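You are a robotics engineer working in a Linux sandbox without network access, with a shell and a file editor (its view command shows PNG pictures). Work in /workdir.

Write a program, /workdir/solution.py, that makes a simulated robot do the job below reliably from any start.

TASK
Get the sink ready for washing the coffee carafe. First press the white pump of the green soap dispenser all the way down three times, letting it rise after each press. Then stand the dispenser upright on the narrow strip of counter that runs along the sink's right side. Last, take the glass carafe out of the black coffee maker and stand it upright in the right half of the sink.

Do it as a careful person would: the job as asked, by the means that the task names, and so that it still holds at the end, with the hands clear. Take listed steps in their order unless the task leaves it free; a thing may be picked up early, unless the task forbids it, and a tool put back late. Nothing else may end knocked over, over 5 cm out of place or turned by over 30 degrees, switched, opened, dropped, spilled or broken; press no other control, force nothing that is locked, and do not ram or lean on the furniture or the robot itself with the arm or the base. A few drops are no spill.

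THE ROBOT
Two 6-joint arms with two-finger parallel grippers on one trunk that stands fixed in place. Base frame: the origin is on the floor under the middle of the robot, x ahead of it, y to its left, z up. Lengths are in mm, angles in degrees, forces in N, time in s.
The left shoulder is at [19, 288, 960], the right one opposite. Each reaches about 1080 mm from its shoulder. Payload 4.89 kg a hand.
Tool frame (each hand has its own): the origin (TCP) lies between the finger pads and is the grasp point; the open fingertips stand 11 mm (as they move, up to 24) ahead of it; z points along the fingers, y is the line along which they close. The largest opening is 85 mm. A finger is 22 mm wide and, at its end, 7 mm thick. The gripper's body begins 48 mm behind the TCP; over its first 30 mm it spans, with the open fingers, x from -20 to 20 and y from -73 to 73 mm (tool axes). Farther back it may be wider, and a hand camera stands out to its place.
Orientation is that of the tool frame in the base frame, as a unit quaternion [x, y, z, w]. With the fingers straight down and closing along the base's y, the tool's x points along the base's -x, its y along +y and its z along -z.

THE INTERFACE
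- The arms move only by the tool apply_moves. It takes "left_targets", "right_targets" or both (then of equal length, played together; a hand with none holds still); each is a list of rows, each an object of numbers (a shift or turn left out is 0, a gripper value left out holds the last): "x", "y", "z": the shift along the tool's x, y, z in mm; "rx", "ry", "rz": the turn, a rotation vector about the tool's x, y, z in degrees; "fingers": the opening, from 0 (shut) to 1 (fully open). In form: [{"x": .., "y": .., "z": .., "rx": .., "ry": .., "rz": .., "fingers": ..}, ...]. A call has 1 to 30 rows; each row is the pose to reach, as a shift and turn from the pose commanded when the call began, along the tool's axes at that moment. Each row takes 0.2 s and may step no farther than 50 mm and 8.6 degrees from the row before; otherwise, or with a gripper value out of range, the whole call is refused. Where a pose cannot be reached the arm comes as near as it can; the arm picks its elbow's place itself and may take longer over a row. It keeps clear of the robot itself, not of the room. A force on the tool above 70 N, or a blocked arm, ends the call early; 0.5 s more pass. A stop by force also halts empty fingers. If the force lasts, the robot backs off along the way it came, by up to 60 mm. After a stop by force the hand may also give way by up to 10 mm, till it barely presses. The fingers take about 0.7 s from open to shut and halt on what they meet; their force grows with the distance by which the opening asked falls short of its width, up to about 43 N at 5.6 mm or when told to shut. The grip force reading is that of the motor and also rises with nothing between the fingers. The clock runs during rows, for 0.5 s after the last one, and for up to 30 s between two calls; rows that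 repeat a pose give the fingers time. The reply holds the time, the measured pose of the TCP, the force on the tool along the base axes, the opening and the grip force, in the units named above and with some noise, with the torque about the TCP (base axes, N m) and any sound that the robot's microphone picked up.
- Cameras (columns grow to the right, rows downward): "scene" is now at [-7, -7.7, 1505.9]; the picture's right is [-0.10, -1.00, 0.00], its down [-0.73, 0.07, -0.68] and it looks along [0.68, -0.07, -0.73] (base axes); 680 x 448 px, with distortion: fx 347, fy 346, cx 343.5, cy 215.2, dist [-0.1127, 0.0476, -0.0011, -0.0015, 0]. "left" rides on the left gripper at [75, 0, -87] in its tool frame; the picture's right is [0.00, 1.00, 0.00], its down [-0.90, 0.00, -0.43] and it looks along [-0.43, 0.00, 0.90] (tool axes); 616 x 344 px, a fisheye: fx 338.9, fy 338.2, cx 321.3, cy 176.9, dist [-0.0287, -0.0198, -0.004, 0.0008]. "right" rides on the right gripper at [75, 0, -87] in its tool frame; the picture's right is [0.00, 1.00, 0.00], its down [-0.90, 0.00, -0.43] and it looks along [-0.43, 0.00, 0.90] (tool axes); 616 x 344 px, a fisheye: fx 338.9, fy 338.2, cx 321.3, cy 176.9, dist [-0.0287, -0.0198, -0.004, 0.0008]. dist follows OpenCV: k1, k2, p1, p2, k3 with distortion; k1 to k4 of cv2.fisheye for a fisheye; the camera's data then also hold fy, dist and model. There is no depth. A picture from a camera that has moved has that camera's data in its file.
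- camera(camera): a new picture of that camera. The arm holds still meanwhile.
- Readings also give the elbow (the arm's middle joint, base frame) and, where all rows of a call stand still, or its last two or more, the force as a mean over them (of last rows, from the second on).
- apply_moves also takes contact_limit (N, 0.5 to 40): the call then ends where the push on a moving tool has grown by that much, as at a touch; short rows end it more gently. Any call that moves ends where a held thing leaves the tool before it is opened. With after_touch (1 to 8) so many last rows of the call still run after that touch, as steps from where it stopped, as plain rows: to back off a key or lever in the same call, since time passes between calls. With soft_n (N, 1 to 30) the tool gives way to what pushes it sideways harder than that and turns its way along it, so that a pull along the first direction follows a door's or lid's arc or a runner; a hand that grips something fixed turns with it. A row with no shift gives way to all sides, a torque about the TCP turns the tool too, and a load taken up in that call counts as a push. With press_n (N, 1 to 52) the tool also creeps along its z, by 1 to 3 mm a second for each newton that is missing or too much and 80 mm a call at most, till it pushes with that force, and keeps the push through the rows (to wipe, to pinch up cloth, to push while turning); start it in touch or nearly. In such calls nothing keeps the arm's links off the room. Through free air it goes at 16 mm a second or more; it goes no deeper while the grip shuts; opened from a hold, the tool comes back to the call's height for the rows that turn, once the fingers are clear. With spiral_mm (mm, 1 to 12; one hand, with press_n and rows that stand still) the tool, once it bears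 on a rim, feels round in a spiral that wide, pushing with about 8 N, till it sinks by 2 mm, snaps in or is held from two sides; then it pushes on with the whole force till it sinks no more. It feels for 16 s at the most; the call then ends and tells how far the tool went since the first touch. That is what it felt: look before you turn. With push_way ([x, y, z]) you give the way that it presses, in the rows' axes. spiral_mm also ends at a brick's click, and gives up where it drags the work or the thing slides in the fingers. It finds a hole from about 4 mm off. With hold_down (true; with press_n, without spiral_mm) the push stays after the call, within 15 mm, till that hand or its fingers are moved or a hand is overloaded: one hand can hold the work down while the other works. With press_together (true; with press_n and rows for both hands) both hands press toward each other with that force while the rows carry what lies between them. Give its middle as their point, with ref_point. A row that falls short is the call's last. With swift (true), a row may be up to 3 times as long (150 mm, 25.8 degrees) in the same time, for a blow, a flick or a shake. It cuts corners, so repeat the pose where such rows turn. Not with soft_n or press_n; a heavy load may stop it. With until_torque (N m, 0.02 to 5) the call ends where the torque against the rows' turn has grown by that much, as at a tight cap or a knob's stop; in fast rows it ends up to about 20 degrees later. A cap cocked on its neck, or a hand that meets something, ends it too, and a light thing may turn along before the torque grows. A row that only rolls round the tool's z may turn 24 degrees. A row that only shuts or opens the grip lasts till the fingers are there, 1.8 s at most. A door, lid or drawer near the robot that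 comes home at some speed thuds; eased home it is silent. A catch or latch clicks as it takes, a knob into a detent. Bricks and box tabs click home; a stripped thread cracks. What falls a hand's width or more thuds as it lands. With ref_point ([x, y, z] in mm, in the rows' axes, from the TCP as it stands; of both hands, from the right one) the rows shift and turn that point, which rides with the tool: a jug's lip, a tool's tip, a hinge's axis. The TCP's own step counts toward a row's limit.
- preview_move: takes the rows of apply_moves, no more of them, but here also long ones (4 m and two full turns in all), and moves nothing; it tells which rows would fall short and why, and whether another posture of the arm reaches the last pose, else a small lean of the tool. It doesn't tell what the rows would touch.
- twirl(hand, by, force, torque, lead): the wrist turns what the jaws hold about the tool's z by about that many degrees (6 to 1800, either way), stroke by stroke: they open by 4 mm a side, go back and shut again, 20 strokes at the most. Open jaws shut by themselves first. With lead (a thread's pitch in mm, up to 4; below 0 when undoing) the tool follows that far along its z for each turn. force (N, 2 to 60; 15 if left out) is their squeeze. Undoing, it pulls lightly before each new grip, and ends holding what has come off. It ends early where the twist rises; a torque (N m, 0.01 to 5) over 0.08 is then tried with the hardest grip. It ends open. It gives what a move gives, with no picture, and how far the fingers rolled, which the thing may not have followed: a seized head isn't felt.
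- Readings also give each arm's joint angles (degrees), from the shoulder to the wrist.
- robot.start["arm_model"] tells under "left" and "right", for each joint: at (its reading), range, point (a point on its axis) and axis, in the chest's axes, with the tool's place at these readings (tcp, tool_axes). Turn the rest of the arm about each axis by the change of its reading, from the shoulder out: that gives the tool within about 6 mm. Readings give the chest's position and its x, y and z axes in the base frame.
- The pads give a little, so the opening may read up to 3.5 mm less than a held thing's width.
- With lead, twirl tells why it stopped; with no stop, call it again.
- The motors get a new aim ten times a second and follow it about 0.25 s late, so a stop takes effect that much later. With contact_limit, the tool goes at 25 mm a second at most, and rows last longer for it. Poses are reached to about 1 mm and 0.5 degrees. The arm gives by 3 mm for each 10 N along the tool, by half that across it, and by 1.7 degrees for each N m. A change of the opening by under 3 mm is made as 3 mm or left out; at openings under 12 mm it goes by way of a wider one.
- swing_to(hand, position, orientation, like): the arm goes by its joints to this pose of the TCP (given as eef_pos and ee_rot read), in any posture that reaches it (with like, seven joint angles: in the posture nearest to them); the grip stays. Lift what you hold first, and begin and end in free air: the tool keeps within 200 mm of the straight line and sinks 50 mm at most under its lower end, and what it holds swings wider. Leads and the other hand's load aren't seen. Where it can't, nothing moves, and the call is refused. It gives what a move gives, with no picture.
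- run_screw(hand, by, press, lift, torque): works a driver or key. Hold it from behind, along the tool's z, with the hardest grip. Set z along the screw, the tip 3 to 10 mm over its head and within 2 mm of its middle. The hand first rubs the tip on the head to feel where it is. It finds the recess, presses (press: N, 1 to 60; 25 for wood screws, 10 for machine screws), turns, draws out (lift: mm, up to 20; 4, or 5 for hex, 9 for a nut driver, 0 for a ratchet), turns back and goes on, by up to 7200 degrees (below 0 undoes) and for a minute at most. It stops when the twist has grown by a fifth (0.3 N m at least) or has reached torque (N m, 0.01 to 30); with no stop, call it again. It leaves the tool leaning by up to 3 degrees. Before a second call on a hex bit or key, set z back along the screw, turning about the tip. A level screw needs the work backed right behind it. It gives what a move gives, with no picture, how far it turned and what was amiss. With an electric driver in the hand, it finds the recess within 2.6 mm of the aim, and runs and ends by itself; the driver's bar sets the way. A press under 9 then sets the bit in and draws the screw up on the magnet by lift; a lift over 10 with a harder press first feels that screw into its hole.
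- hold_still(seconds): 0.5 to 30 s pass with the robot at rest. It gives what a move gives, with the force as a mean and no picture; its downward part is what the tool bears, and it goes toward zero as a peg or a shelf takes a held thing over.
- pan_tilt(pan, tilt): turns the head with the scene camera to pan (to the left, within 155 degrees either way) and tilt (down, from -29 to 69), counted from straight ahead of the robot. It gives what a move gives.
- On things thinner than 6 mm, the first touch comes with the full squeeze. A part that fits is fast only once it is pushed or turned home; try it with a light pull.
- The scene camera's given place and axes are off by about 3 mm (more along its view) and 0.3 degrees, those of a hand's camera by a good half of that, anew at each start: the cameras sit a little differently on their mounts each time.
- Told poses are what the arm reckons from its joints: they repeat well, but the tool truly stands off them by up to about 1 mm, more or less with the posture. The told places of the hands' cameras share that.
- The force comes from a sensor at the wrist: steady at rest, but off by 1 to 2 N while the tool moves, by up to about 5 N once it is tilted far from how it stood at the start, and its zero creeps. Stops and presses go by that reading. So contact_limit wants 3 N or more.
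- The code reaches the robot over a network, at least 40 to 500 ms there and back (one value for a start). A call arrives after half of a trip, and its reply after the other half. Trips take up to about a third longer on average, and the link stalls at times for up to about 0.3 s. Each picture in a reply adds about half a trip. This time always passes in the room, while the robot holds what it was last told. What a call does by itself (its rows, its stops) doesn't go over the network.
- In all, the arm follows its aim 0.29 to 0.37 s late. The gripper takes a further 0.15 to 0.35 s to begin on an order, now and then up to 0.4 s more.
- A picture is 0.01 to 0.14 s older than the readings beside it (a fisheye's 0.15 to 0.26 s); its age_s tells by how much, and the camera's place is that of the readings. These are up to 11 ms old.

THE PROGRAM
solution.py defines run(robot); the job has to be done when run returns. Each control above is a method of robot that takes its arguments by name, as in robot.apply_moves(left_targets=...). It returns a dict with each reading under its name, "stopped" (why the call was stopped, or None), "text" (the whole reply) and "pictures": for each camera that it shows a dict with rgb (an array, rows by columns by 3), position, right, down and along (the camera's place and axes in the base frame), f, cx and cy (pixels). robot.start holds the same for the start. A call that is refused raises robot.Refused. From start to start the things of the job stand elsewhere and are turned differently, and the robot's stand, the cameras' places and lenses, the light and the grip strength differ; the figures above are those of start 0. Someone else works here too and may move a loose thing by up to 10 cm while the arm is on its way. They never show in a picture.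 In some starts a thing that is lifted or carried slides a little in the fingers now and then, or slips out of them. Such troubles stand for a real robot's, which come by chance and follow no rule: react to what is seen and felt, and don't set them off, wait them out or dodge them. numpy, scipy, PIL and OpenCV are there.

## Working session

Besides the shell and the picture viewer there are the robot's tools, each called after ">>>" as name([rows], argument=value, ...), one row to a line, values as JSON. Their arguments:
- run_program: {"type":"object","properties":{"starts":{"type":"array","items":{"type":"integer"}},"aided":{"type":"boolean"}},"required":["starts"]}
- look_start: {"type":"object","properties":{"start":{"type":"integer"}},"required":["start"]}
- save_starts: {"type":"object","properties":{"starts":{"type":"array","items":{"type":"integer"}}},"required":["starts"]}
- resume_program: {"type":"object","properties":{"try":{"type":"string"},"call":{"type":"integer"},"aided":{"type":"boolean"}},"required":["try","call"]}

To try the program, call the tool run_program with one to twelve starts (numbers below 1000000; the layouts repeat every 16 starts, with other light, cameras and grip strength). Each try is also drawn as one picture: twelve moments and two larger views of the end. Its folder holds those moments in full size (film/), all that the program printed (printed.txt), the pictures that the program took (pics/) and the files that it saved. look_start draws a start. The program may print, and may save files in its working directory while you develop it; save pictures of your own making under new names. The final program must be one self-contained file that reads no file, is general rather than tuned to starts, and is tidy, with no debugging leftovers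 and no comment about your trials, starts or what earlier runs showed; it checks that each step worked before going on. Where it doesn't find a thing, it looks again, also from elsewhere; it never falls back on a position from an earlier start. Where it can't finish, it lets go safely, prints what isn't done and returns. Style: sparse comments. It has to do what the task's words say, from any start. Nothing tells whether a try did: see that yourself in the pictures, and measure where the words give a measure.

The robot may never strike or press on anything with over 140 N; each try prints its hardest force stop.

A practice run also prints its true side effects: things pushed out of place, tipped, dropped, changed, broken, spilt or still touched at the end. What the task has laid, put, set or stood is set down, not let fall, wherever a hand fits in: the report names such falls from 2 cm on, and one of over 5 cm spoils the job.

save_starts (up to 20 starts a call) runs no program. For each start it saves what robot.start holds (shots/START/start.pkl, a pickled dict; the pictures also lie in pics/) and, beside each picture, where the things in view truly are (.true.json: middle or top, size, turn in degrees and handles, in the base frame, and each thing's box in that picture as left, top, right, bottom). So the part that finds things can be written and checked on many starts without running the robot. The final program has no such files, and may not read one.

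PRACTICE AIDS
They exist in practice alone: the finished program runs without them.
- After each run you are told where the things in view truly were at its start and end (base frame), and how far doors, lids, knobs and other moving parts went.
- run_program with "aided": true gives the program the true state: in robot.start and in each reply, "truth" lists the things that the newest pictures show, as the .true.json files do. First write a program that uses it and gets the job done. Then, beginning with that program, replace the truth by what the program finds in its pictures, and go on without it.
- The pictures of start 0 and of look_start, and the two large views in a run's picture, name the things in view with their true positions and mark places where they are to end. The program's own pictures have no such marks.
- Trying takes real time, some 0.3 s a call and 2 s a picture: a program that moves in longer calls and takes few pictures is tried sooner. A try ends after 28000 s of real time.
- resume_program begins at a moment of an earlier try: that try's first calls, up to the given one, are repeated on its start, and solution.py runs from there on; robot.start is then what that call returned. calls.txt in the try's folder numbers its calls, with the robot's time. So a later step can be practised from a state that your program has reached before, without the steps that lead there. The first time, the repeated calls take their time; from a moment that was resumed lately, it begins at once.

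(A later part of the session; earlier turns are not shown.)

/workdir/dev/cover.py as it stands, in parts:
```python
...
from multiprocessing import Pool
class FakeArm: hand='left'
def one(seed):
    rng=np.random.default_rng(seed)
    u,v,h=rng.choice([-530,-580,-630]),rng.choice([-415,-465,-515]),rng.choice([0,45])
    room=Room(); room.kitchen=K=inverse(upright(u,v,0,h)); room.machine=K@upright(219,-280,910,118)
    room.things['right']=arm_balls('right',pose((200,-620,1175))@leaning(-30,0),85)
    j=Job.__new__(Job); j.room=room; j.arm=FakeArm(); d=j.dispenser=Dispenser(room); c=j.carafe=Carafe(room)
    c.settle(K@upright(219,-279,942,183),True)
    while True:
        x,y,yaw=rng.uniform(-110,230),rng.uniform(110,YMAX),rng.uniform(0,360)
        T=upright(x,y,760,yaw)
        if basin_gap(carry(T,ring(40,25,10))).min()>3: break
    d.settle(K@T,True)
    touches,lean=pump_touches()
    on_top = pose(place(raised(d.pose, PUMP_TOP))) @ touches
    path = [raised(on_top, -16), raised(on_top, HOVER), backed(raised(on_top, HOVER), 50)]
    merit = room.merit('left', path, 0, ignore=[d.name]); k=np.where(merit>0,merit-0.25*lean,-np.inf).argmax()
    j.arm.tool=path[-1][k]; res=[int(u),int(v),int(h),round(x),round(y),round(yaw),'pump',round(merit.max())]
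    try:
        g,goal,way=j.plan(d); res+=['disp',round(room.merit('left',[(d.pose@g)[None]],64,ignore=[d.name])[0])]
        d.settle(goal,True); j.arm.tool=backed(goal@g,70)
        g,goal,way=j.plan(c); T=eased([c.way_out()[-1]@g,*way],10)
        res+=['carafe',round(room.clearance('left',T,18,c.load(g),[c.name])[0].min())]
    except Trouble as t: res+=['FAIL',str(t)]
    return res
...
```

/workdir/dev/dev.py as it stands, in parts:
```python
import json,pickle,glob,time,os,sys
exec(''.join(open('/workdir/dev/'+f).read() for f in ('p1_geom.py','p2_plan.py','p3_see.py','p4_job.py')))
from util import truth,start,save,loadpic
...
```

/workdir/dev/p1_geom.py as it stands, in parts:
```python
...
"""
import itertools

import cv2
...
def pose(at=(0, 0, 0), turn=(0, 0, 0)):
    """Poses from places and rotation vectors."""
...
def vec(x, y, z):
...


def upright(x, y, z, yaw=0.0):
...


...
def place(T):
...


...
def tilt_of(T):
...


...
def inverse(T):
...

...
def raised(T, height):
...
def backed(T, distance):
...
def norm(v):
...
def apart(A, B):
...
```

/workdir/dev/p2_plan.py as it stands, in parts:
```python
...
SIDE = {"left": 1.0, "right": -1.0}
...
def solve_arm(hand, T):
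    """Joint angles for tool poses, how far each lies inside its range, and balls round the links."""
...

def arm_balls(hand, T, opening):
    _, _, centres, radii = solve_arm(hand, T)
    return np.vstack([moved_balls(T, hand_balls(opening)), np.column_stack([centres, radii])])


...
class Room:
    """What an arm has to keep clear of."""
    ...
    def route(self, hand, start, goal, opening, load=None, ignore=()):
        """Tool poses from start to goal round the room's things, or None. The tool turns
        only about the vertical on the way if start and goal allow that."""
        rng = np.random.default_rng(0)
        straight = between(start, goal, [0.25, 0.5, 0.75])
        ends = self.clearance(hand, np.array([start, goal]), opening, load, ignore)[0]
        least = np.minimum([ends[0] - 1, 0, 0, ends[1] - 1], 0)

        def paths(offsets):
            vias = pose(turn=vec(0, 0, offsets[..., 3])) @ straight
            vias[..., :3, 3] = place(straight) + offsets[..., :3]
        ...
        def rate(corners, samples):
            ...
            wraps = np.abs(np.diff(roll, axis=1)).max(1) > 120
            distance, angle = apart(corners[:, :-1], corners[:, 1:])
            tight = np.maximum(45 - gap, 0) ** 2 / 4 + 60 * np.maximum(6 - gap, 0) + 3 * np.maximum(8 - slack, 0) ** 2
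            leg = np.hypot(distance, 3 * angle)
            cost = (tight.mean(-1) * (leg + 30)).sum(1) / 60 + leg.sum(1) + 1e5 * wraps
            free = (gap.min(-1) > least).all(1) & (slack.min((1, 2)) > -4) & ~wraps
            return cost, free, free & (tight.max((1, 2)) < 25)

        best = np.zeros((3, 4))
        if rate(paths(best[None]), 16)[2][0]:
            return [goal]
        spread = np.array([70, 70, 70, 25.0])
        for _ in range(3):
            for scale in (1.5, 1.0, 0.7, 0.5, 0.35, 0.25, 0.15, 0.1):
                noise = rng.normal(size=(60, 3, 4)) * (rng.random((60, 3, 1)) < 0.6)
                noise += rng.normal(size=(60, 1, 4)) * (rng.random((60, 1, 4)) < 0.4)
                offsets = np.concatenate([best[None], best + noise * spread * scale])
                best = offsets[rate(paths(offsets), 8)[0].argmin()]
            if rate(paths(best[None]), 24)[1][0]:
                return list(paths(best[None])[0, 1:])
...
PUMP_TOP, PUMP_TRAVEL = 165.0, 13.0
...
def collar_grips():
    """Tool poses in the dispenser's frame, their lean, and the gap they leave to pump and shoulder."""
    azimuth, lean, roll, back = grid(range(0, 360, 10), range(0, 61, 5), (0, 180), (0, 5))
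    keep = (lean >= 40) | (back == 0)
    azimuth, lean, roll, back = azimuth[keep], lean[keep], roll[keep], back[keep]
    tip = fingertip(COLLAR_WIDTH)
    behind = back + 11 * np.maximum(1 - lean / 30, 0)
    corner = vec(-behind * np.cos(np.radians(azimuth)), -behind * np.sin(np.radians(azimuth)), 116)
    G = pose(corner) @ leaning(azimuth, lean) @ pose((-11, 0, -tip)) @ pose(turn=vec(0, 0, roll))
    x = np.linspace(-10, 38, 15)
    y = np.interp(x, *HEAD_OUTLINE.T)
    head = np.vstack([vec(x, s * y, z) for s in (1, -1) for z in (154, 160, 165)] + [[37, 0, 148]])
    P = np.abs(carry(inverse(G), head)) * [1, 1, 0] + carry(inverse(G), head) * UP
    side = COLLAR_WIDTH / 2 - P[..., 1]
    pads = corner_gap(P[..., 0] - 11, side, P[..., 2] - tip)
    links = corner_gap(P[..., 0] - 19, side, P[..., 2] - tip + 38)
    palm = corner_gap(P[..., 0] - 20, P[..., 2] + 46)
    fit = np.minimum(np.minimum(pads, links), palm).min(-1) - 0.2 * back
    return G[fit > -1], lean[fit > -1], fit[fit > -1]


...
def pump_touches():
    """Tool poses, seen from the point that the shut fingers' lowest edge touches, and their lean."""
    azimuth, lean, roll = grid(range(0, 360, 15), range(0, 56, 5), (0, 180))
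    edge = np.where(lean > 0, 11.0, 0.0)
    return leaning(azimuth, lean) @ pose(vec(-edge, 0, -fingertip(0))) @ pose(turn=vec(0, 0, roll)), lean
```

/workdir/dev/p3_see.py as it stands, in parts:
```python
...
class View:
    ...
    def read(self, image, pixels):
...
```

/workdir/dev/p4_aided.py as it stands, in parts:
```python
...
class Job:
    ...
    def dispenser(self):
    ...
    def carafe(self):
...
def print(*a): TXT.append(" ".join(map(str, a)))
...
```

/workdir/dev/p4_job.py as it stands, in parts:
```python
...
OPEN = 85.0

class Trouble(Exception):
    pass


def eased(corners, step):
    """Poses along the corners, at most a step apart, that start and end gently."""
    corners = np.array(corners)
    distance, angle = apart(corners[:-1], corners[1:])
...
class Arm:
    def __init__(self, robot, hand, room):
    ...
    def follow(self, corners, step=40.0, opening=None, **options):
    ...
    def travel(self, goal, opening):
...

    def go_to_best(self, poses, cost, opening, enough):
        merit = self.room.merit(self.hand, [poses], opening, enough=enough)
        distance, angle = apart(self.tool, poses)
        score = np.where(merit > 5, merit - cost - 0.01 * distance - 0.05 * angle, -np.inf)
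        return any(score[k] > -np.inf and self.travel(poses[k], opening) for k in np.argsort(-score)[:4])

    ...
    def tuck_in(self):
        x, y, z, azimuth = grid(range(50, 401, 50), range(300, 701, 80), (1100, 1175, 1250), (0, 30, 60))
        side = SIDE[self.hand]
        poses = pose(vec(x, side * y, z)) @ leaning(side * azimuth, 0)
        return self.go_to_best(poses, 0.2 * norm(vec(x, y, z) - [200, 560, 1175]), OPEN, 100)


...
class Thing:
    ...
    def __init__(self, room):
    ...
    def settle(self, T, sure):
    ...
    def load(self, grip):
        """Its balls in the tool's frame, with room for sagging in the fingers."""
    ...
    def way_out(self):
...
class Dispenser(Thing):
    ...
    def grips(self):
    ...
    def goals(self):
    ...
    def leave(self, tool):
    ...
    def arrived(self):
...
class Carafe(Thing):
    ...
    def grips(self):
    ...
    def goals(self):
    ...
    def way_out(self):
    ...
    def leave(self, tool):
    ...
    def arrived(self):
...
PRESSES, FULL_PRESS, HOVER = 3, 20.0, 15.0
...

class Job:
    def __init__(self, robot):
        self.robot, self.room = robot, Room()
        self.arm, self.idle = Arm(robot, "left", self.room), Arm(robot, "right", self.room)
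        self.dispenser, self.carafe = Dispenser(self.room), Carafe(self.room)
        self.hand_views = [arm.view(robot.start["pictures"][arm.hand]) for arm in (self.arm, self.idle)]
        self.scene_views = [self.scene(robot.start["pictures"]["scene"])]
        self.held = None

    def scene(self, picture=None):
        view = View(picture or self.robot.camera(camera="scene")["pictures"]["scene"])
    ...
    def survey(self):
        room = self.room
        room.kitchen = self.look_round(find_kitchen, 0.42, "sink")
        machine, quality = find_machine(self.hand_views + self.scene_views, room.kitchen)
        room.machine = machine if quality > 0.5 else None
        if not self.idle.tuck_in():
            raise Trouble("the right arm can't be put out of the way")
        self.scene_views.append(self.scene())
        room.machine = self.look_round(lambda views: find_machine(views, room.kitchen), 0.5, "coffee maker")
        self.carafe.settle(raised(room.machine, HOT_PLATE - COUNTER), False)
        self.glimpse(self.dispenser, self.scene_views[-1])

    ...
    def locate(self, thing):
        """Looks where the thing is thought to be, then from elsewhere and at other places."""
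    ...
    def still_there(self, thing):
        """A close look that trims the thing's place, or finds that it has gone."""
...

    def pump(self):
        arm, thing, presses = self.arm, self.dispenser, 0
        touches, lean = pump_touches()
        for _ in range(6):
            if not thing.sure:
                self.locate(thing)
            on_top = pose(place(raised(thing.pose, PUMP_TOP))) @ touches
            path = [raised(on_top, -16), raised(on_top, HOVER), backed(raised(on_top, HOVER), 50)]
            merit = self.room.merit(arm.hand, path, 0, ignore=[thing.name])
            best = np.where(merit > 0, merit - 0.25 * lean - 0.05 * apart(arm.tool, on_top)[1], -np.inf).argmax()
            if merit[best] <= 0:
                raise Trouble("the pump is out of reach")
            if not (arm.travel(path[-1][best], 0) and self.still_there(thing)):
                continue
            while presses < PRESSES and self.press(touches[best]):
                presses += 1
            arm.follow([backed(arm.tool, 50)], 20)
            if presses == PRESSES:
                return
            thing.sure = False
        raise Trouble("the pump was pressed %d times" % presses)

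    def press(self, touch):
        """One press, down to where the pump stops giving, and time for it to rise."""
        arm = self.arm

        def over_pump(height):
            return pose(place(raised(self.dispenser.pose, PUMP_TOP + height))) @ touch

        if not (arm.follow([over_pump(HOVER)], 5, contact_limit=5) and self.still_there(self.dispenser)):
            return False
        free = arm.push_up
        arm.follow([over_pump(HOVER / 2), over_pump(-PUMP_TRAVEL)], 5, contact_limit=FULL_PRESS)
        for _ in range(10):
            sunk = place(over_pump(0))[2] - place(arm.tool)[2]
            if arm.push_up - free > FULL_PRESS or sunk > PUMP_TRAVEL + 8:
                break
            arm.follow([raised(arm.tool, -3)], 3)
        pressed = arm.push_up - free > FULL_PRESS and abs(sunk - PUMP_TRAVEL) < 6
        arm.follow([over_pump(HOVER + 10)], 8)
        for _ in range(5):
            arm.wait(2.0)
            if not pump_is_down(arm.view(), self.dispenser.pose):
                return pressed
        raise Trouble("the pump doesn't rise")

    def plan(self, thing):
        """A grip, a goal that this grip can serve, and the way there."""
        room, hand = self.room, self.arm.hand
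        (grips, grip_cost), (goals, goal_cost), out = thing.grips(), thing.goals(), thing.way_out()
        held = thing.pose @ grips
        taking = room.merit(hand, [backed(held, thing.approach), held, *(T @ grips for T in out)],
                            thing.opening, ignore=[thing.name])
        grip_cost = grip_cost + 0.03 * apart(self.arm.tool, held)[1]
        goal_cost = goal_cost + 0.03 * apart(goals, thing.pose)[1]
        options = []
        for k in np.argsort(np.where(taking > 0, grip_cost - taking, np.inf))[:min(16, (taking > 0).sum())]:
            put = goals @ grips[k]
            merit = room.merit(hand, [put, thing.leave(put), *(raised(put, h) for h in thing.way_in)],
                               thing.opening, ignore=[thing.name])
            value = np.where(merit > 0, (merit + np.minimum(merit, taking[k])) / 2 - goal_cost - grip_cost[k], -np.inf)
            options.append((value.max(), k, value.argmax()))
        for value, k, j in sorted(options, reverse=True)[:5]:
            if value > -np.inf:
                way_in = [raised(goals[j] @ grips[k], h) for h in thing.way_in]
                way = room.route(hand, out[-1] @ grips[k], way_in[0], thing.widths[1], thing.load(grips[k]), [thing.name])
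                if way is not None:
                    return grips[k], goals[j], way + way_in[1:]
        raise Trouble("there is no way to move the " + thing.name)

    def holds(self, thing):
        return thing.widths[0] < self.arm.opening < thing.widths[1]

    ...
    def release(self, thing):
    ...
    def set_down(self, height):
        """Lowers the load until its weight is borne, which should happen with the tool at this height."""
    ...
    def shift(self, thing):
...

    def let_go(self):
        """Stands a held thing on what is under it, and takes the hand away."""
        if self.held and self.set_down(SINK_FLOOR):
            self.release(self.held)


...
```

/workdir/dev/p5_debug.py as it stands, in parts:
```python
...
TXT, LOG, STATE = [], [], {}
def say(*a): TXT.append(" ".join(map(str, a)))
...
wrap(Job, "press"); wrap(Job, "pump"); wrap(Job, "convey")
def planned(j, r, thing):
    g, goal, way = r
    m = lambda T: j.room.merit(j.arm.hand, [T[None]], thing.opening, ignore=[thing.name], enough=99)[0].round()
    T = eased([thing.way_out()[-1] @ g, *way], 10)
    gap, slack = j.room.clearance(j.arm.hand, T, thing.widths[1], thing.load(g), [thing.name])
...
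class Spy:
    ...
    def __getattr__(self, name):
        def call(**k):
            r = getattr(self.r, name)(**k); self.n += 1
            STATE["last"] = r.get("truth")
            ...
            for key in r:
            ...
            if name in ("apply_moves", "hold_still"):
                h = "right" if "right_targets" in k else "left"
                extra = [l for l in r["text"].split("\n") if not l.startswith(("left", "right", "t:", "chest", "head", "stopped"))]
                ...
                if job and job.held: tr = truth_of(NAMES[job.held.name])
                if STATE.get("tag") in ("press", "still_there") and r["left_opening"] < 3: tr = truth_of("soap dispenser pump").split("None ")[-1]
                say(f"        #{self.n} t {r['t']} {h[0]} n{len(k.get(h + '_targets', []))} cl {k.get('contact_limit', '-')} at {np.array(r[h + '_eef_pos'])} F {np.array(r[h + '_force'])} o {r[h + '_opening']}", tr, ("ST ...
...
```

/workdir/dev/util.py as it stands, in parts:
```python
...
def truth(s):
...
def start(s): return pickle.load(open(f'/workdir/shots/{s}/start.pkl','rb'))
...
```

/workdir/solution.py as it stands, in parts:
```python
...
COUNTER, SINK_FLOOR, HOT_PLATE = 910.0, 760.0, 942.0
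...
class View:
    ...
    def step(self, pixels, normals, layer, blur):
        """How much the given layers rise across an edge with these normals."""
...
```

```bash
cd /workdir/dev; python - <<'E'
s=open('p4_job.py').read()
def rep(a,b,n=1):
    global s
    assert s.count(a)==n,(a,s.count(a))
    s=s.replace(a,b)
a=s.index("    def pump(self"); b=s.index("    def press(self")
s=s[:a]+'''    def pump(self):
        arm, thing, presses, tried = self.arm, self.dispenser, 0, []
        touches, lean = pump_touches()
        for _ in range(7):
            if not thing.sure:
                self.locate(thing)
            on_top = pose(place(raised(thing.pose, PUMP_TOP))) @ touches
            path = [raised(on_top, -16), raised(on_top, HOVER), backed(raised(on_top, HOVER), 50)]
            merit = self.room.merit(arm.hand, path, 0, ignore=[thing.name])
            cost = 0.25 * lean + 0.05 * arm.winding(on_top) + sameness(touches, tried)
            best = np.where(merit > 0, merit - cost, -np.inf).argmax()
            if merit[best] <= 0:
                raise Trouble("the pump is out of reach")
            tried.append(touches[best])
            if not (arm.travel(path[-1][best], 0) and self.still_there(thing)):
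                continue
            while presses < PRESSES and self.press(touches[best]):
                presses += 1
            arm.follow([backed(arm.tool, 50)], 20)
            if presses == PRESSES:
                return
            thing.sure = False
        raise Trouble("the pump was pressed %d times" % presses)

'''+s[b:]
a=s.index("    def plan(self"); b=s.index("    def holds(self")
s=s[:a]+'''    def plan(self, thing, tried):
        """A grip, a goal that this grip can serve, and the way there."""
        room, hand, own = self.room, self.arm.hand, [thing.name]
        (grips, grip_cost), (goals, goal_cost), out = thing.grips(), thing.goals(), thing.way_out()
        held = thing.pose @ grips
        taking = room.merit(hand, [backed(held, thing.approach), held, *(T @ grips for T in out)],
                            thing.opening, ignore=own)
        grip_cost = grip_cost + 0.03 * self.arm.winding(held) + sameness(grips, tried)
        options = []
        for k in np.argsort(grip_cost - taking):
            if taking[k] > 0 and len(options) < 30:
                put = goals @ grips[k]
                merit = room.merit(hand, [put, thing.leave(put), *(raised(put, h) for h in thing.way_in)],
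                                   thing.opening, ignore=own)
                cost = grip_cost[k] + goal_cost + 0.04 * winding(hand, held[k], put)
                value = np.where(merit > 0, (merit + np.minimum(merit, taking[k])) / 2 - cost, -np.inf)
                if merit.max() > 0:
                    options.append((value.max(), k, value.argmax()))
        for _, k, j in sorted(options, reverse=True)[:10]:
            way_in = [raised(goals[j] @ grips[k], h) for h in thing.way_in]
            way = room.route(hand, out[-1] @ grips[k], way_in[0], thing.widths[1], thing.load(grips[k]), own)
            if way is not None:
                return grips[k], goals[j], way + way_in[1:]
        raise Trouble("there is no way to move the " + thing.name)

'''+s[b:]
rep('''        arm = self.arm
        for _ in range(7):
            if not thing.sure:
                self.locate(thing)
            if thing.arrived():
                return
            grip, goal, way = self.plan(thing)
''','''        arm, tried = self.arm, []
        for _ in range(7):
            if not thing.sure:
                self.locate(thing)
            if thing.arrived():
                return
            grip, goal, way = self.plan(thing, tried)
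            tried.append(grip)
''')
rep('''    def go_to_best(self, poses, cost, opening, enough):
        merit = self.room.merit(self.hand, [poses], opening, enough=enough)
        distance, angle = apart(self.tool, poses)
        score = np.where(merit > 5, merit - cost - 0.01 * distance - 0.05 * angle, -np.inf)
''','''    def winding(self, poses):
        return winding(self.hand, self.tool, poses)

    def go_to_best(self, poses, cost, opening, enough):
        merit = self.room.merit(self.hand, [poses], opening, enough=enough)
        cost = cost + 0.01 * apart(self.tool, poses)[0] + 0.05 * self.winding(poses)
        score = np.where(merit > 5, merit - cost, -np.inf)
''')
rep('''class Job:
''','''def sameness(grips, tried):
    """A cost for grips much like those that were tried in vain."""
    return sum(8 * (apart(grips, T)[1] < 15) for T in tried)


class Job:
''')
open('p4_job.py','w').write(s)
s=open('p2_plan.py').read()
rep('''def arm_balls(''','''def winding(hand, A, B):
    """How far the tool has to turn from A to B, given that the wrist can't roll past its stop."""
    rolls = [solve_arm(hand, T)[0][..., 5] for T in (A, B)]
    return np.maximum(apart(A, B)[1], np.abs(rolls[1] - rolls[0]))


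def arm_balls(''')
rep('''        """Tool poses from start to goal round the room's things, or None. The tool turns
        only about the vertical on the way if start and goal allow that."""''','''        """Tool poses from start to goal round the room's things, or None. A load that is upright
        at both ends stays so."""''')
rep('''        best = np.zeros((3, 4))
        if rate(paths(best[None]), 16)[2][0]:
            return [goal]
''','''        turns = np.outer([0, 360, -360], [0.25, 0.5, 0.75])[..., None] * [0, 0, 0, 1]
        cost, _, roomy = rate(paths(turns), 16)
        if roomy[0]:
            return [goal]
        best = turns[cost.argmin()]
''')
open('p2_plan.py','w').write(s)
s=open('p5_debug.py').read()
rep("def planned(j, r, thing):","def planned(j, r, thing, tried):")
open('p5_debug.py','w').write(s)
s=open('cover.py').read()
s=s.replace("j.plan(d)","j.plan(d,[])").replace("j.plan(c)","j.plan(c,[])").replace("class FakeArm: hand='left'","class FakeArm(Arm):\n    hand='left'\n    def __init__(s): pass")
s=s.replace("        d.settle(goal,True);","        assert room.route('left',j.arm.tool,backed(d.pose@g,70),64) is not None,res\n        d.settle(goal,True);")
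open('cover.py','w').write(s)
E
time python cover.py 240 330
```

```text
240 bad 12
[-630, -515, 45, 166, 168, 28, 'pump', -25, 'FAIL', 'there is no way to move the dispenser']
[-630, -465, 45, 198, 198, 263, 'pump', -100, 'FAIL', 'there is no way to move the dispenser']
[-630, -515, 45, 162, 236, 116, 'pump', -100, 'FAIL', 'there is no way to move the dispenser']
[-630, -465, 45, 200, 243, 263, 'pump', -100, 'FAIL', 'there is no way to move the dispenser']
[-630, -515, 45, 139, 254, 123, 'pump', -34, 'FAIL', 'there is no way to move the dispenser']
[-630, -465, 45, 131, 262, 170, 'pump', 14, 'FAIL', 'there is no way to move the dispenser']
[-630, -415, 45, 142, 277, 256, 'pump', 17, 'FAIL', 'there is no way to move the dispenser']
[-630, -465, 45, 150, 289, 184, 'pump', -100, 'FAIL', 'there is no way to move the dispenser']
[-630, -515, 45, 144, 299, 130, 'pump', -100, 'FAIL', 'there is no way to move the dispenser']
[-630, -515, 45, 195, 312, 119, 'pump', -152, 'FAIL', 'there is no way to move the dispenser']
[-630, -515, 45, 182, 322, 67, 'pump', -140, 'FAIL', 'there is no way to move the dispenser']
[-580, -465, 45, 196, 327, 80, 'pump', -100, 'FAIL', 'there is no way to move the dispenser']
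carafe way gap [5. 6. 9.]
real	4m11.276s
user	7m55.457s
sys	0m19.982s
```

```bash
cd /workdir/dev; cat > t23.py <<'E'
src=''.join(open('/workdir/dev/'+f).read() for f in ('p1_geom.py','p2_plan.py','p3_see.py','p4_job.py'))
cases=[[-630,-515,45,166,168,28],[-630,-465,45,198,198,263],[-630,-515,45,162,236,116],[-630,-515,45,139,254,123],[-630,-465,45,131,262,170],[-630,-415,45,142,277,256],[-630,-465,45,150,289,184],[-580,-465,45,196,327,80],[-580,-515,45,95,351,258],[-630,-465,45,64,411,221]]
for top in (61,81):
  exec(src.replace("range(0, 61, 5), (0, 180), (0, 5)",f"range(0, {top}, 5), (0, 180), (0, 5)").replace("range(0, 56, 5), (0, 180))",f"range(0, {top-5}, 5), (0, 180))"))
  for hand in SIDE:
    out_=[]
    for u,v,h,x,y,yaw in cases:
        room=Room(); room.kitchen=K=inverse(upright(u,v,0,h))
        d=Dispenser(room); d.settle(K@upright(x,y,760,yaw),True)
        touches,lean=pump_touches(); on_top = pose(place(raised(d.pose, PUMP_TOP))) @ touches
        pm = room.merit(hand, [raised(on_top, -16), raised(on_top, HOVER), backed(raised(on_top, HOVER), 50)], 0, ignore=[d.name])
        (grips,gc),out=d.grips(),d.way_out(); held=d.pose@grips
        t=room.merit(hand,[backed(held,70),held,*(T@grips for T in out)],64,ignore=[d.name])
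        out_.append((round(pm.max()),round(t.max()),round(180-tilt_of(grips[t.argmax()]))))
    print(top,hand,*out_)
E
python t23.py
```

```text
61 left (-25, -18, 55) (-100, -100, 60) (-100, -100, 60) (-34, -26, 55) (14, -11, 55) (17, -9, 55) (-100, -31, 60) (-100, -100, 55) (25, -3, 55) (9, -10, 50)
61 right (16, 7, 45) (18, -27, 60) (-24, -17, 55) (-34, -26, 55) (23, 7, 50) (30, 30, 40) (-20, -33, 55) (-100, -100, 50) (-126, -108, 60) (-151, -162, 60)
81 left (-14, -18, 55) (-100, -100, 60) (-43, -52, 65) (-23, -26, 55) (14, -11, 55) (17, -9, 55) (-27, -31, 60) (-100, -49, 65) (25, -3, 55) (9, -10, 50)
81 right (16, 7, 45) (18, -27, 60) (-13, -17, 55) (-23, -26, 55) (23, 7, 50) (30, 30, 40) (-10, -33, 55) (-100, -100, 50) (-106, -104, 65) (-130, -133, 75)
```

```bash
cd /workdir/dev; python - <<'E'
s=open('p4_job.py').read()
def rep(a,b,n=1):
    global s
    assert s.count(a)==n,(a,s.count(a))
    s=s.replace(a,b)
rep('''class Trouble(Exception):
    pass
''','''class Trouble(Exception):
    pass


class OutOfReach(Trouble):
    pass
''')
rep('raise Trouble("the pump is out of reach")','raise OutOfReach("the pump is out of reach")')
rep('raise Trouble("there is no way to move the "','raise OutOfReach("there is no way to move the "')
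rep("arm, thing, presses, tried = self.arm, self.dispenser, 0, []","arm, thing, tried = self.arm, self.dispenser, []")
rep('''            while presses < PRESSES and self.press(touches[best]):
                presses += 1
''','''            while self.presses < PRESSES and self.press(touches[best]):
                self.presses += 1
''')
rep("if presses == PRESSES:","if self.presses == PRESSES:")
rep('times" % presses)','times" % self.presses)')
rep("        self.held = None\n\n    def scene","        self.held, self.presses = None, 0\n\n    def scene")
rep('''        return self.go_to_best(poses, 0.2 * norm(vec(x, y, z) - [200, 560, 1175]), OPEN, 100)
''','''        if not self.go_to_best(poses, 0.2 * norm(vec(x, y, z) - [200, 560, 1175]), OPEN, 100):
            raise Trouble("the %s arm can't be put out of the way" % self.hand)
''')
rep('''        if not self.idle.tuck_in():
            raise Trouble("the right arm can't be put out of the way")
''','''        self.idle.tuck_in()
''')
a=s.index("    def let_go(self")
s=s[:a]+'''    def with_either_arm(self, step):
        try:
            step()
        except OutOfReach:
            self.arm.tuck_in()
            self.arm, self.idle = self.idle, self.arm
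            self.dispenser.sure = self.carafe.sure = False
            step()

    def let_go(self):
        """Stands a held thing on what is under it, and takes the hand away."""
        with contextlib.suppress(self.robot.Refused):
            if self.held and self.set_down(SINK_FLOOR):
                self.release(self.held)


def run(robot):
    job = Job(robot)
    steps = [("press the pump three times", job.pump),
             ("stand the dispenser on the strip", lambda: job.shift(job.dispenser)),
             ("stand the carafe in the sink", lambda: job.shift(job.carafe)),
             ("check that the dispenser still stands on the strip", job.recheck)]
    try:
        job.survey()
        while steps:
            job.with_either_arm(steps[0][1])
            steps.pop(0)
        print("Done.")
    except (Trouble, robot.Refused) as trouble:
        job.let_go()
        print("Stopped: %s. Not done: %s." % (trouble, "; ".join(name for name, _ in steps)))
'''
open('p4_job.py','w').write(s)
s=open('p1_geom.py').read()
rep("import itertools\n","import contextlib\nimport itertools\n")
open('p1_geom.py','w').write(s)
s=open('p5_debug.py').read()
rep('''h = "right" if "right_targets" in k else "left"''','''h = "right" if "right_targets" in k else "left" if "left_targets" in k or "job" not in STATE else STATE["job"].arm.hand''')
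rep('r["left_opening"] < 3','r[h + "_opening"] < 3')
open('p5_debug.py','w').write(s)
E
python - <<'E'
exec(open('/workdir/dev/dev.py').read())
tab=[truth(s)['soap dispenser']['centre'][:2] for s in range(16)]
open('/workdir/dev/p6_inject.py','w').write('''

TAB = np.array(%r)
SCEN = dict(SCENARIOS)
def once(cls, name, cond, before=None, after=None):
    f = getattr(cls, name); done = []
    def g(self, *a, **k):
        hit = not done and cond(self, *a)
        if hit:
            done.append(1); say("!! inject", name)
            if before: before(self, *a)
        r = f(self, *a, **k)
        if hit and after: r = after(self, r, *a)
        return r
    setattr(cls, name, g)
def offset(job, thing, dx, dy, yaw=0):
    d = job.room.kitchen[:3, :3] @ [dx, dy, 0]
    thing.settle(pose(d) @ thing.pose @ upright(0, 0, 0, yaw), True)
def throw(e): raise e
_run2 = run
def run(robot):
    c = [t for t in robot.start["truth"] if t["name"] == "soap dispenser"][0]["centre"][:2]
    for s in SCEN[int(norm(TAB - c).argmin())].split():
        if s == "swap": once(Job, "pump", lambda j: True, lambda j: throw(OutOfReach("test")))
        if s == "moved1": once(Job, "locate", lambda j, t: t.name == "dispenser", after=lambda j, r, t: offset(j, t, 40, 85, 40))
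        if s == "moved2": once(Job, "plan", lambda j, t, _: t.name == "dispenser", lambda j, t, _: offset(j, t, 45, 30, 30))
        if s == "moved3": once(Job, "plan", lambda j, t, _: t.name == "carafe", lambda j, t, _: offset(j, t, -8, 8, -15))
        if s == "miss": once(Job, "set_down", lambda j, h: j.held.name == "dispenser", lambda j, h: j.arm.follow([pose(j.room.kitchen[:3, :3] @ [-90, -35, 0]) @ j.arm.tool], 10))
        if s == "blind": once(Job, "look_round", lambda j, *a: True, lambda j, *a: (STATE.update(hv=j.hand_views[:]), [v.hidden.fill(1) for v in j.hand_views + j.scene_views]))
        if s == "drop1":
            def d1(j, corners, step):
                a = j.arm; a.follow([raised(a.tool, 12)], 4); a.grip(a.opening + 3); a.grip(60); a.follow([corners[-1]], 5); a.grip(0)
            once(Job, "convey", lambda j, *a: j.held.name == "dispenser", d1)
        if s == "drop2":
            def d2(j, corners, step):
                a = j.arm; a.follow([pose(j.room.kitchen[:3, :3] @ [0, 0, -62]) @ a.tool], 4, contact_limit=4); a.grip(a.opening + 3); a.grip(45); a.follow([raised(a.tool, 70)], 5); a.grip(0)
            once(Job, "convey", lambda j, c, step: j.held.name == "carafe" and step == 25, d2)
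        if s == "block":
            def b(j, r, corners, step): return False
            once(Job, "convey", lambda j, c, step: j.held.name == "carafe" and step == 25, after=b)
        if s == "quit": once(Job, "convey", lambda j, c, step: j.held.name == "carafe" and step == 25, after=lambda j, r, *a: throw(Trouble("test")))
    _run2(robot)
''' % tab)
E
cat build.sh; cat > inject.sh <<'E'
#!/bin/sh
./build.sh p5_debug.py; echo "SCENARIOS = $1" >> ../solution.py; cat p6_inject.py >> ../solution.py
E
chmod +x inject.sh; ./inject.sh '{11:"swap", 1:"moved1 moved2 moved3", 2:"blind drop1 drop2", 4:"miss block", 3:"quit"}'; python -c "import ast;ast.parse(open('../solution.py').read())"; cp p4_job.py p4_job.v2
```

```text
#!/bin/sh
cd /workdir/dev
cat p1_geom.py p2_plan.py p3_see.py p4_job.py $1 > ../solution.py
python -c "exec(open('../solution.py').read())"
```

>>> run_program(starts=[27,33,34,36,35], aided=true)

```text
start 27: the program ran to its end; ended at 201 s after 82 calls; force stops 0; side effects: none; picture: runs/018_start27/film.png
truly, at the start (base frame, mm): soap dispenser pump middle [972.0, -27.0, 918.0], slid to -0.0 (shut 0.0, open 13.0); soap dispenser middle [964.0, -22.0, 828.0], turned 145.0 degrees; sink counter top [774.0, -117.0, 910.0], turned -135.0 degrees; coffee carafe middle [716.0, -454.0, 997.0], turned 138.0 degrees; kitchen sink top [975.0, -1.0, 760.0], turned -135.0 degrees; coffee maker lid middle [722.0, -501.0, 1161.0], turned to -0.0 degrees (shut 0.0, open 58.0); drip coffee maker middle [722.0, -499.0, 1032.0], turned 163.0 degrees; coffee maker switch middle [754.0, -392.0, 927.0], turned to -0.0 degrees (shut 0.0, open 14.0); paper towel roll middle [870.0, -368.0, 1057.0], turned -135.0 degrees
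truly, at the end (base frame, mm): soap dispenser pump middle [848.0, -194.0, 1068.0], slid to -0.0 (shut 0.0, open 13.0); soap dispenser middle [841.0, -188.0, 978.0], turned 137.0 degrees; sink counter top [774.0, -117.0, 910.0], turned -135.0 degrees; coffee carafe middle [1000.0, -35.0, 815.0], turned 156.0 degrees; kitchen sink top [975.0, -1.0, 760.0], turned -135.0 degrees; paper towel roll middle [870.0, -368.0, 1057.0], turned -135.0 degrees; coffee maker lid middle [722.0, -501.0, 1161.0], turned to -0.0 degrees (shut 0.0, open 58.0); coffee maker switch middle [754.0, -392.0, 927.0], turned to -0.0 degrees (shut 0.0, open 14.0); lid middle [988.0, -320.0, 1153.0], turned -120.0 degrees; drip coffee maker cord middle [904.0, -433.0, 1055.0]; drip coffee maker middle [722.0, -499.0, 1032.0], turned 163.0 degrees; soap refill bottle middle [988.0, -320.0, 1034.0], turned -120.0 degrees
truly, parts that move: soap dispenser pump slides from 0 (shut) to 13 (open) mm: -0 at the start, -0 to 13 on the way, -0 at the end; coffee maker lid turns from 0 (shut) to 58 (open) degrees: -0 at the start, -0 to -0 on the way, -0 at the end; coffee maker switch turns from 0 (shut) to 14 (open) degrees: -0 at the start, -0 to -0 on the way, -0 at the end; faucet lever turns from 0 (shut) to 28 (open) degrees: -0 at the start, -0 to -0 on the way, -0 at the end; outlet reset button slides from 0 (shut) to 3 (open) mm: 3 at the start, 3 to 3 on the way, 3 at the end
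Done.

start 33: the program ran to its end; ended at 202 s after 95 calls; force stops 0; side effects: none; picture: runs/018_start33/film.png
truly, at the start (base frame, mm): soap dispenser pump middle [949.0, 85.0, 918.0], slid to -0.0 (shut 0.0, open 13.0); soap dispenser middle [940.0, 81.0, 828.0], turned -152.0 degrees; sink counter top [739.0, -81.0, 910.0], turned -135.0 degrees; coffee carafe middle [681.0, -419.0, 997.0], turned 138.0 degrees; coffee maker lid middle [687.0, -466.0, 1161.0], turned to -0.0 degrees (shut 0.0, open 58.0); drip coffee maker middle [686.0, -464.0, 1032.0], turned 163.0 degrees; coffee maker switch middle [719.0, -356.0, 927.0], turned to -0.0 degrees (shut 0.0, open 14.0)
truly, at the end (base frame, mm): soap dispenser pump middle [813.0, -160.0, 1068.0], slid to -0.0 (shut 0.0, open 13.0); soap dispenser middle [806.0, -154.0, 978.0], turned 144.0 degrees; sink counter top [739.0, -81.0, 910.0], turned -135.0 degrees; coffee carafe middle [963.0, 0.0, 815.0], turned 105.0 degrees; kitchen sink top [940.0, 35.0, 760.0], turned -135.0 degrees; paper towel roll middle [834.0, -332.0, 1057.0], turned -135.0 degrees; lid middle [953.0, -285.0, 1153.0], turned -120.0 degrees; coffee maker lid middle [687.0, -466.0, 1161.0], turned to -0.0 degrees (shut 0.0, open 58.0); lid middle [1036.0, -208.0, 1096.0], turned -125.0 degrees; soap refill bottle middle [953.0, -285.0, 1034.0], turned -120.0 degrees; coffee maker switch middle [719.0, -356.0, 927.0], turned to -0.0 degrees (shut 0.0, open 14.0); drip coffee maker cord middle [869.0, -398.0, 1055.0]; drip coffee maker plug middle [965.0, -354.0, 1255.0], turned -135.0 degrees; drip coffee maker middle [686.0, -464.0, 1032.0], turned 163.0 degrees; dish soap bottle middle [1036.0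, -208.0, 1007.0], turned -125.0 degrees; small skillet middle [597.0, -717.0, 1229.0], turned -135.0 degrees
truly, parts that move: soap dispenser pump slides from 0 (shut) to 13 (open) mm: -0 at the start, -0 to 13 on the way, -0 at the end; coffee maker lid turns from 0 (shut) to 58 (open) degrees: -0 at the start, -0 to -0 on the way, -0 at the end; coffee maker switch turns from 0 (shut) to 14 (open) degrees: -0 at the start, -0 to -0 on the way, -0 at the end; faucet lever turns from 0 (shut) to 28 (open) degrees: -0 at the start, -0 to -0 on the way, -0 at the end; outlet reset button slides from 0 (shut) to 3 (open) mm: 3 at the start, 3 to 3 on the way, 3 at the end; outlet test button slides from 0 (shut) to 3 (open) mm: -0 at the start, -0 to -0 on the way, -0 at the end
Done.

start 34: the program ran to its end; ended at 324 s after 123 calls; force stops 0; side effects: none; picture: runs/018_start34/film.png
truly, at the start (base frame, mm): soap dispenser pump middle [588.0, 724.0, 918.0], slid to -0.0 (shut 0.0, open 13.0); soap dispenser middle [582.0, 716.0, 828.0], turned -126.0 degrees; sink counter top [530.0, 465.0, 910.0], turned -90.0 degrees; coffee carafe middle [727.0, 185.0, 997.0], turned -177.0 degrees; kitchen sink top [590.0, 689.0, 760.0], turned -90.0 degrees; lid middle [825.0, 472.0, 1153.0], turned -75.0 degrees; lid middle [830.0, 585.0, 1096.0], turned -80.0 degrees; coffee maker lid middle [765.0, 156.0, 1161.0], turned to -0.0 degrees (shut 0.0, open 58.0); paper towel roll middle [775.0, 355.0, 1057.0], turned -90.0 degrees; drip coffee maker middle [763.0, 157.0, 1032.0], turned -152.0 degrees; soap refill bottle middle [825.0, 472.0, 1034.0], turned -75.0 degrees; dish soap bottle middle [830.0, 585.0, 1007.0], turned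 -80.0 degrees; coffee maker switch middle [711.0, 256.0, 927.0], turned to -0.0 degrees (shut 0.0, open 14.0); drip coffee maker plug middle [882.0, 432.0, 1255.0], turned -90.0 degrees
truly, at the end (base frame, mm): soap dispenser pump middle [639.0, 463.0, 1068.0], slid to -0.0 (shut 0.0, open 13.0); soap dispenser middle [629.0, 463.0, 978.0], turned 180.0 degrees; sink counter top [530.0, 465.0, 910.0], turned -90.0 degrees; coffee carafe middle [620.0, 695.0, 815.0], turned -154.0 degrees; kitchen sink top [590.0, 689.0, 760.0], turned -90.0 degrees; lid middle [825.0, 472.0, 1153.0], turned -75.0 degrees; paper towel roll middle [775.0, 355.0, 1057.0], turned -90.0 degrees; lid middle [830.0, 585.0, 1096.0], turned -80.0 degrees; soap refill bottle middle [825.0, 472.0, 1034.0], turned -75.0 degrees; drip coffee maker plug middle [882.0, 432.0, 1255.0], turned -90.0 degrees; drip coffee maker cord middle [846.0, 332.0, 1055.0]; outlet test button middle [896.0, 462.0, 1267.0], slid to -0.0 (shut 0.0, open 3.0); dish soap bottle middle [830.0, 585.0, 1007.0], turned -80.0 degrees; coffee maker switch middle [711.0, 256.0, 927.0], turned to -0.0 degrees (shut 0.0, open 14.0); coffee maker lid middle [765.0, 156.0, 1161.0], turned to -0.0 degrees (shut 0.0, open 58.0); drip coffee maker middle [763.0, 157.0, 1032.0], turned -152.0 degrees
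truly, parts that move: soap dispenser pump slides from 0 (shut) to 13 (open) mm: -0 at the start, -0 to 13 on the way, -0 at the end; coffee maker lid turns from 0 (shut) to 58 (open) degrees: -0 at the start, -0 to -0 on the way, -0 at the end; coffee maker switch turns from 0 (shut) to 14 (open) degrees: -0 at the start, -0 to -0 on the way, -0 at the end; outlet test button slides from 0 (shut) to 3 (open) mm: -0 at the start, -0 to -0 on the way, -0 at the end; faucet lever turns from 0 (shut) to 28 (open) degrees: -0 at the start, -0 to -0 on the way, -0 at the end; outlet reset button slides from 0 (shut) to 3 (open) mm: 3 at the start, 3 to 3 on the way, 3 at the end
Done.

start 36: the program ran to its end; ended at 321 s after 123 calls; force stops 0; side effects: none; picture: runs/018_start36/film.png
truly, at the start (base frame, mm): soap dispenser pump middle [925.0, 69.0, 918.0], slid to -0.0 (shut 0.0, open 13.0); soap dispenser middle [915.0, 67.0, 828.0], turned -168.0 degrees; sink counter top [739.0, -81.0, 910.0], turned -135.0 degrees; coffee carafe middle [681.0, -419.0, 997.0], turned 138.0 degrees; coffee maker lid middle [687.0, -466.0, 1161.0], turned to -0.0 degrees (shut 0.0, open 58.0); drip coffee maker middle [686.0, -464.0, 1032.0], turned 163.0 degrees; paper towel roll middle [834.0, -332.0, 1057.0], turned -135.0 degrees; coffee maker switch middle [719.0, -356.0, 927.0], turned to -0.0 degrees (shut 0.0, open 14.0)
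truly, at the end (base frame, mm): soap dispenser pump middle [813.0, -156.0, 1068.0], slid to -0.0 (shut 0.0, open 13.0); soap dispenser middle [804.0, -152.0, 978.0], turned 156.0 degrees; sink counter top [739.0, -81.0, 910.0], turned -135.0 degrees; coffee carafe middle [962.0, -1.0, 815.0], turned 106.0 degrees; kitchen sink top [940.0, 35.0, 760.0], turned -135.0 degrees; paper towel roll middle [834.0, -332.0, 1057.0], turned -135.0 degrees; lid middle [953.0, -285.0, 1153.0], turned -120.0 degrees; coffee maker lid middle [687.0, -466.0, 1161.0], turned to -0.0 degrees (shut 0.0, open 58.0); lid middle [1036.0, -208.0, 1096.0], turned -125.0 degrees; soap refill bottle middle [953.0, -285.0, 1034.0], turned -120.0 degrees; coffee maker switch middle [719.0, -356.0, 927.0], turned to -0.0 degrees (shut 0.0, open 14.0); drip coffee maker cord middle [869.0, -398.0, 1055.0]; drip coffee maker plug middle [965.0, -354.0, 1255.0], turned -135.0 degrees; drip coffee maker middle [686.0, -464.0, 1032.0], turned 163.0 degrees; dish soap bottle middle [1036.0, -208.0, 1007.0], turned -125.0 degrees; small skillet middle [597.0, -717.0, 1229.0], turned -135.0 degrees
truly, parts that move: soap dispenser pump slides from 0 (shut) to 13 (open) mm: -0 at the start, -0 to 13 on the way, -0 at the end; coffee maker lid turns from 0 (shut) to 58 (open) degrees: -0 at the start, -0 to -0 on the way, -0 at the end; coffee maker switch turns from 0 (shut) to 14 (open) degrees: -0 at the start, -0 to -0 on the way, -0 at the end; faucet lever turns from 0 (shut) to 28 (open) degrees: -0 at the start, -0 to -0 on the way, -0 at the end; outlet reset button slides from 0 (shut) to 3 (open) mm: 3 at the start, 3 to 3 on the way, 3 at the end; outlet test button slides from 0 (shut)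 to 3 (open) mm: -0 at the start, -0 to -0 on the way, -0 at the end
Done.

start 35: the program ran to its end; ended at 178 s after 78 calls; force stops 0; side effects: none; picture: runs/018_start35/film.png
truly, at the start (base frame, mm): soap dispenser pump middle [693.0, 734.0, 918.0], slid to -0.0 (shut 0.0, open 13.0); soap dispenser middle [683.0, 736.0, 828.0], turned 172.0 degrees; sink counter top [580.0, 465.0, 910.0], turned -90.0 degrees; coffee carafe middle [777.0, 185.0, 997.0], turned -177.0 degrees; coffee maker lid middle [815.0, 156.0, 1161.0], turned to -0.0 degrees (shut 0.0, open 58.0)
truly, at the end (base frame, mm): soap dispenser pump middle [692.0, 457.0, 1068.0], slid to -0.0 (shut 0.0, open 13.0); soap dispenser middle [683.0, 460.0, 978.0], turned 164.0 degrees; sink counter top [580.0, 465.0, 910.0], turned -90.0 degrees; coffee carafe middle [645.0, 704.0, 815.0], turned 130.0 degrees; sink stopper middle [882.0, 700.0, 932.0], turned -90.0 degrees; dish soap bottle middle [880.0, 585.0, 1007.0], turned -80.0 degrees; faucet lever middle [882.0, 887.0, 1125.0], turned to -0.0 degrees (shut 0.0, open 28.0); lid middle [880.0, 585.0, 1096.0], turned -80.0 degrees; soap refill bottle middle [875.0, 472.0, 1034.0], turned -75.0 degrees; lid middle [875.0, 472.0, 1153.0], turned -75.0 degrees
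truly, parts that move: soap dispenser pump slides from 0 (shut) to 13 (open) mm: -0 at the start, -0 to 13 on the way, -0 at the end; coffee maker lid turns from 0 (shut) to 58 (open) degrees: -0 at the start, -0 to -0 on the way, -0 at the end; faucet lever turns from 0 (shut) to 28 (open) degrees: -0 at the start, -0 to -0 on the way, -0 at the end; coffee maker switch turns from 0 (shut) to 14 (open) degrees: -0 at the start, -0 to -0 on the way, -0 at the end
Stopped: test. Not done: stand the carafe in the sink; check that the dispenser still stands on the strip.
```

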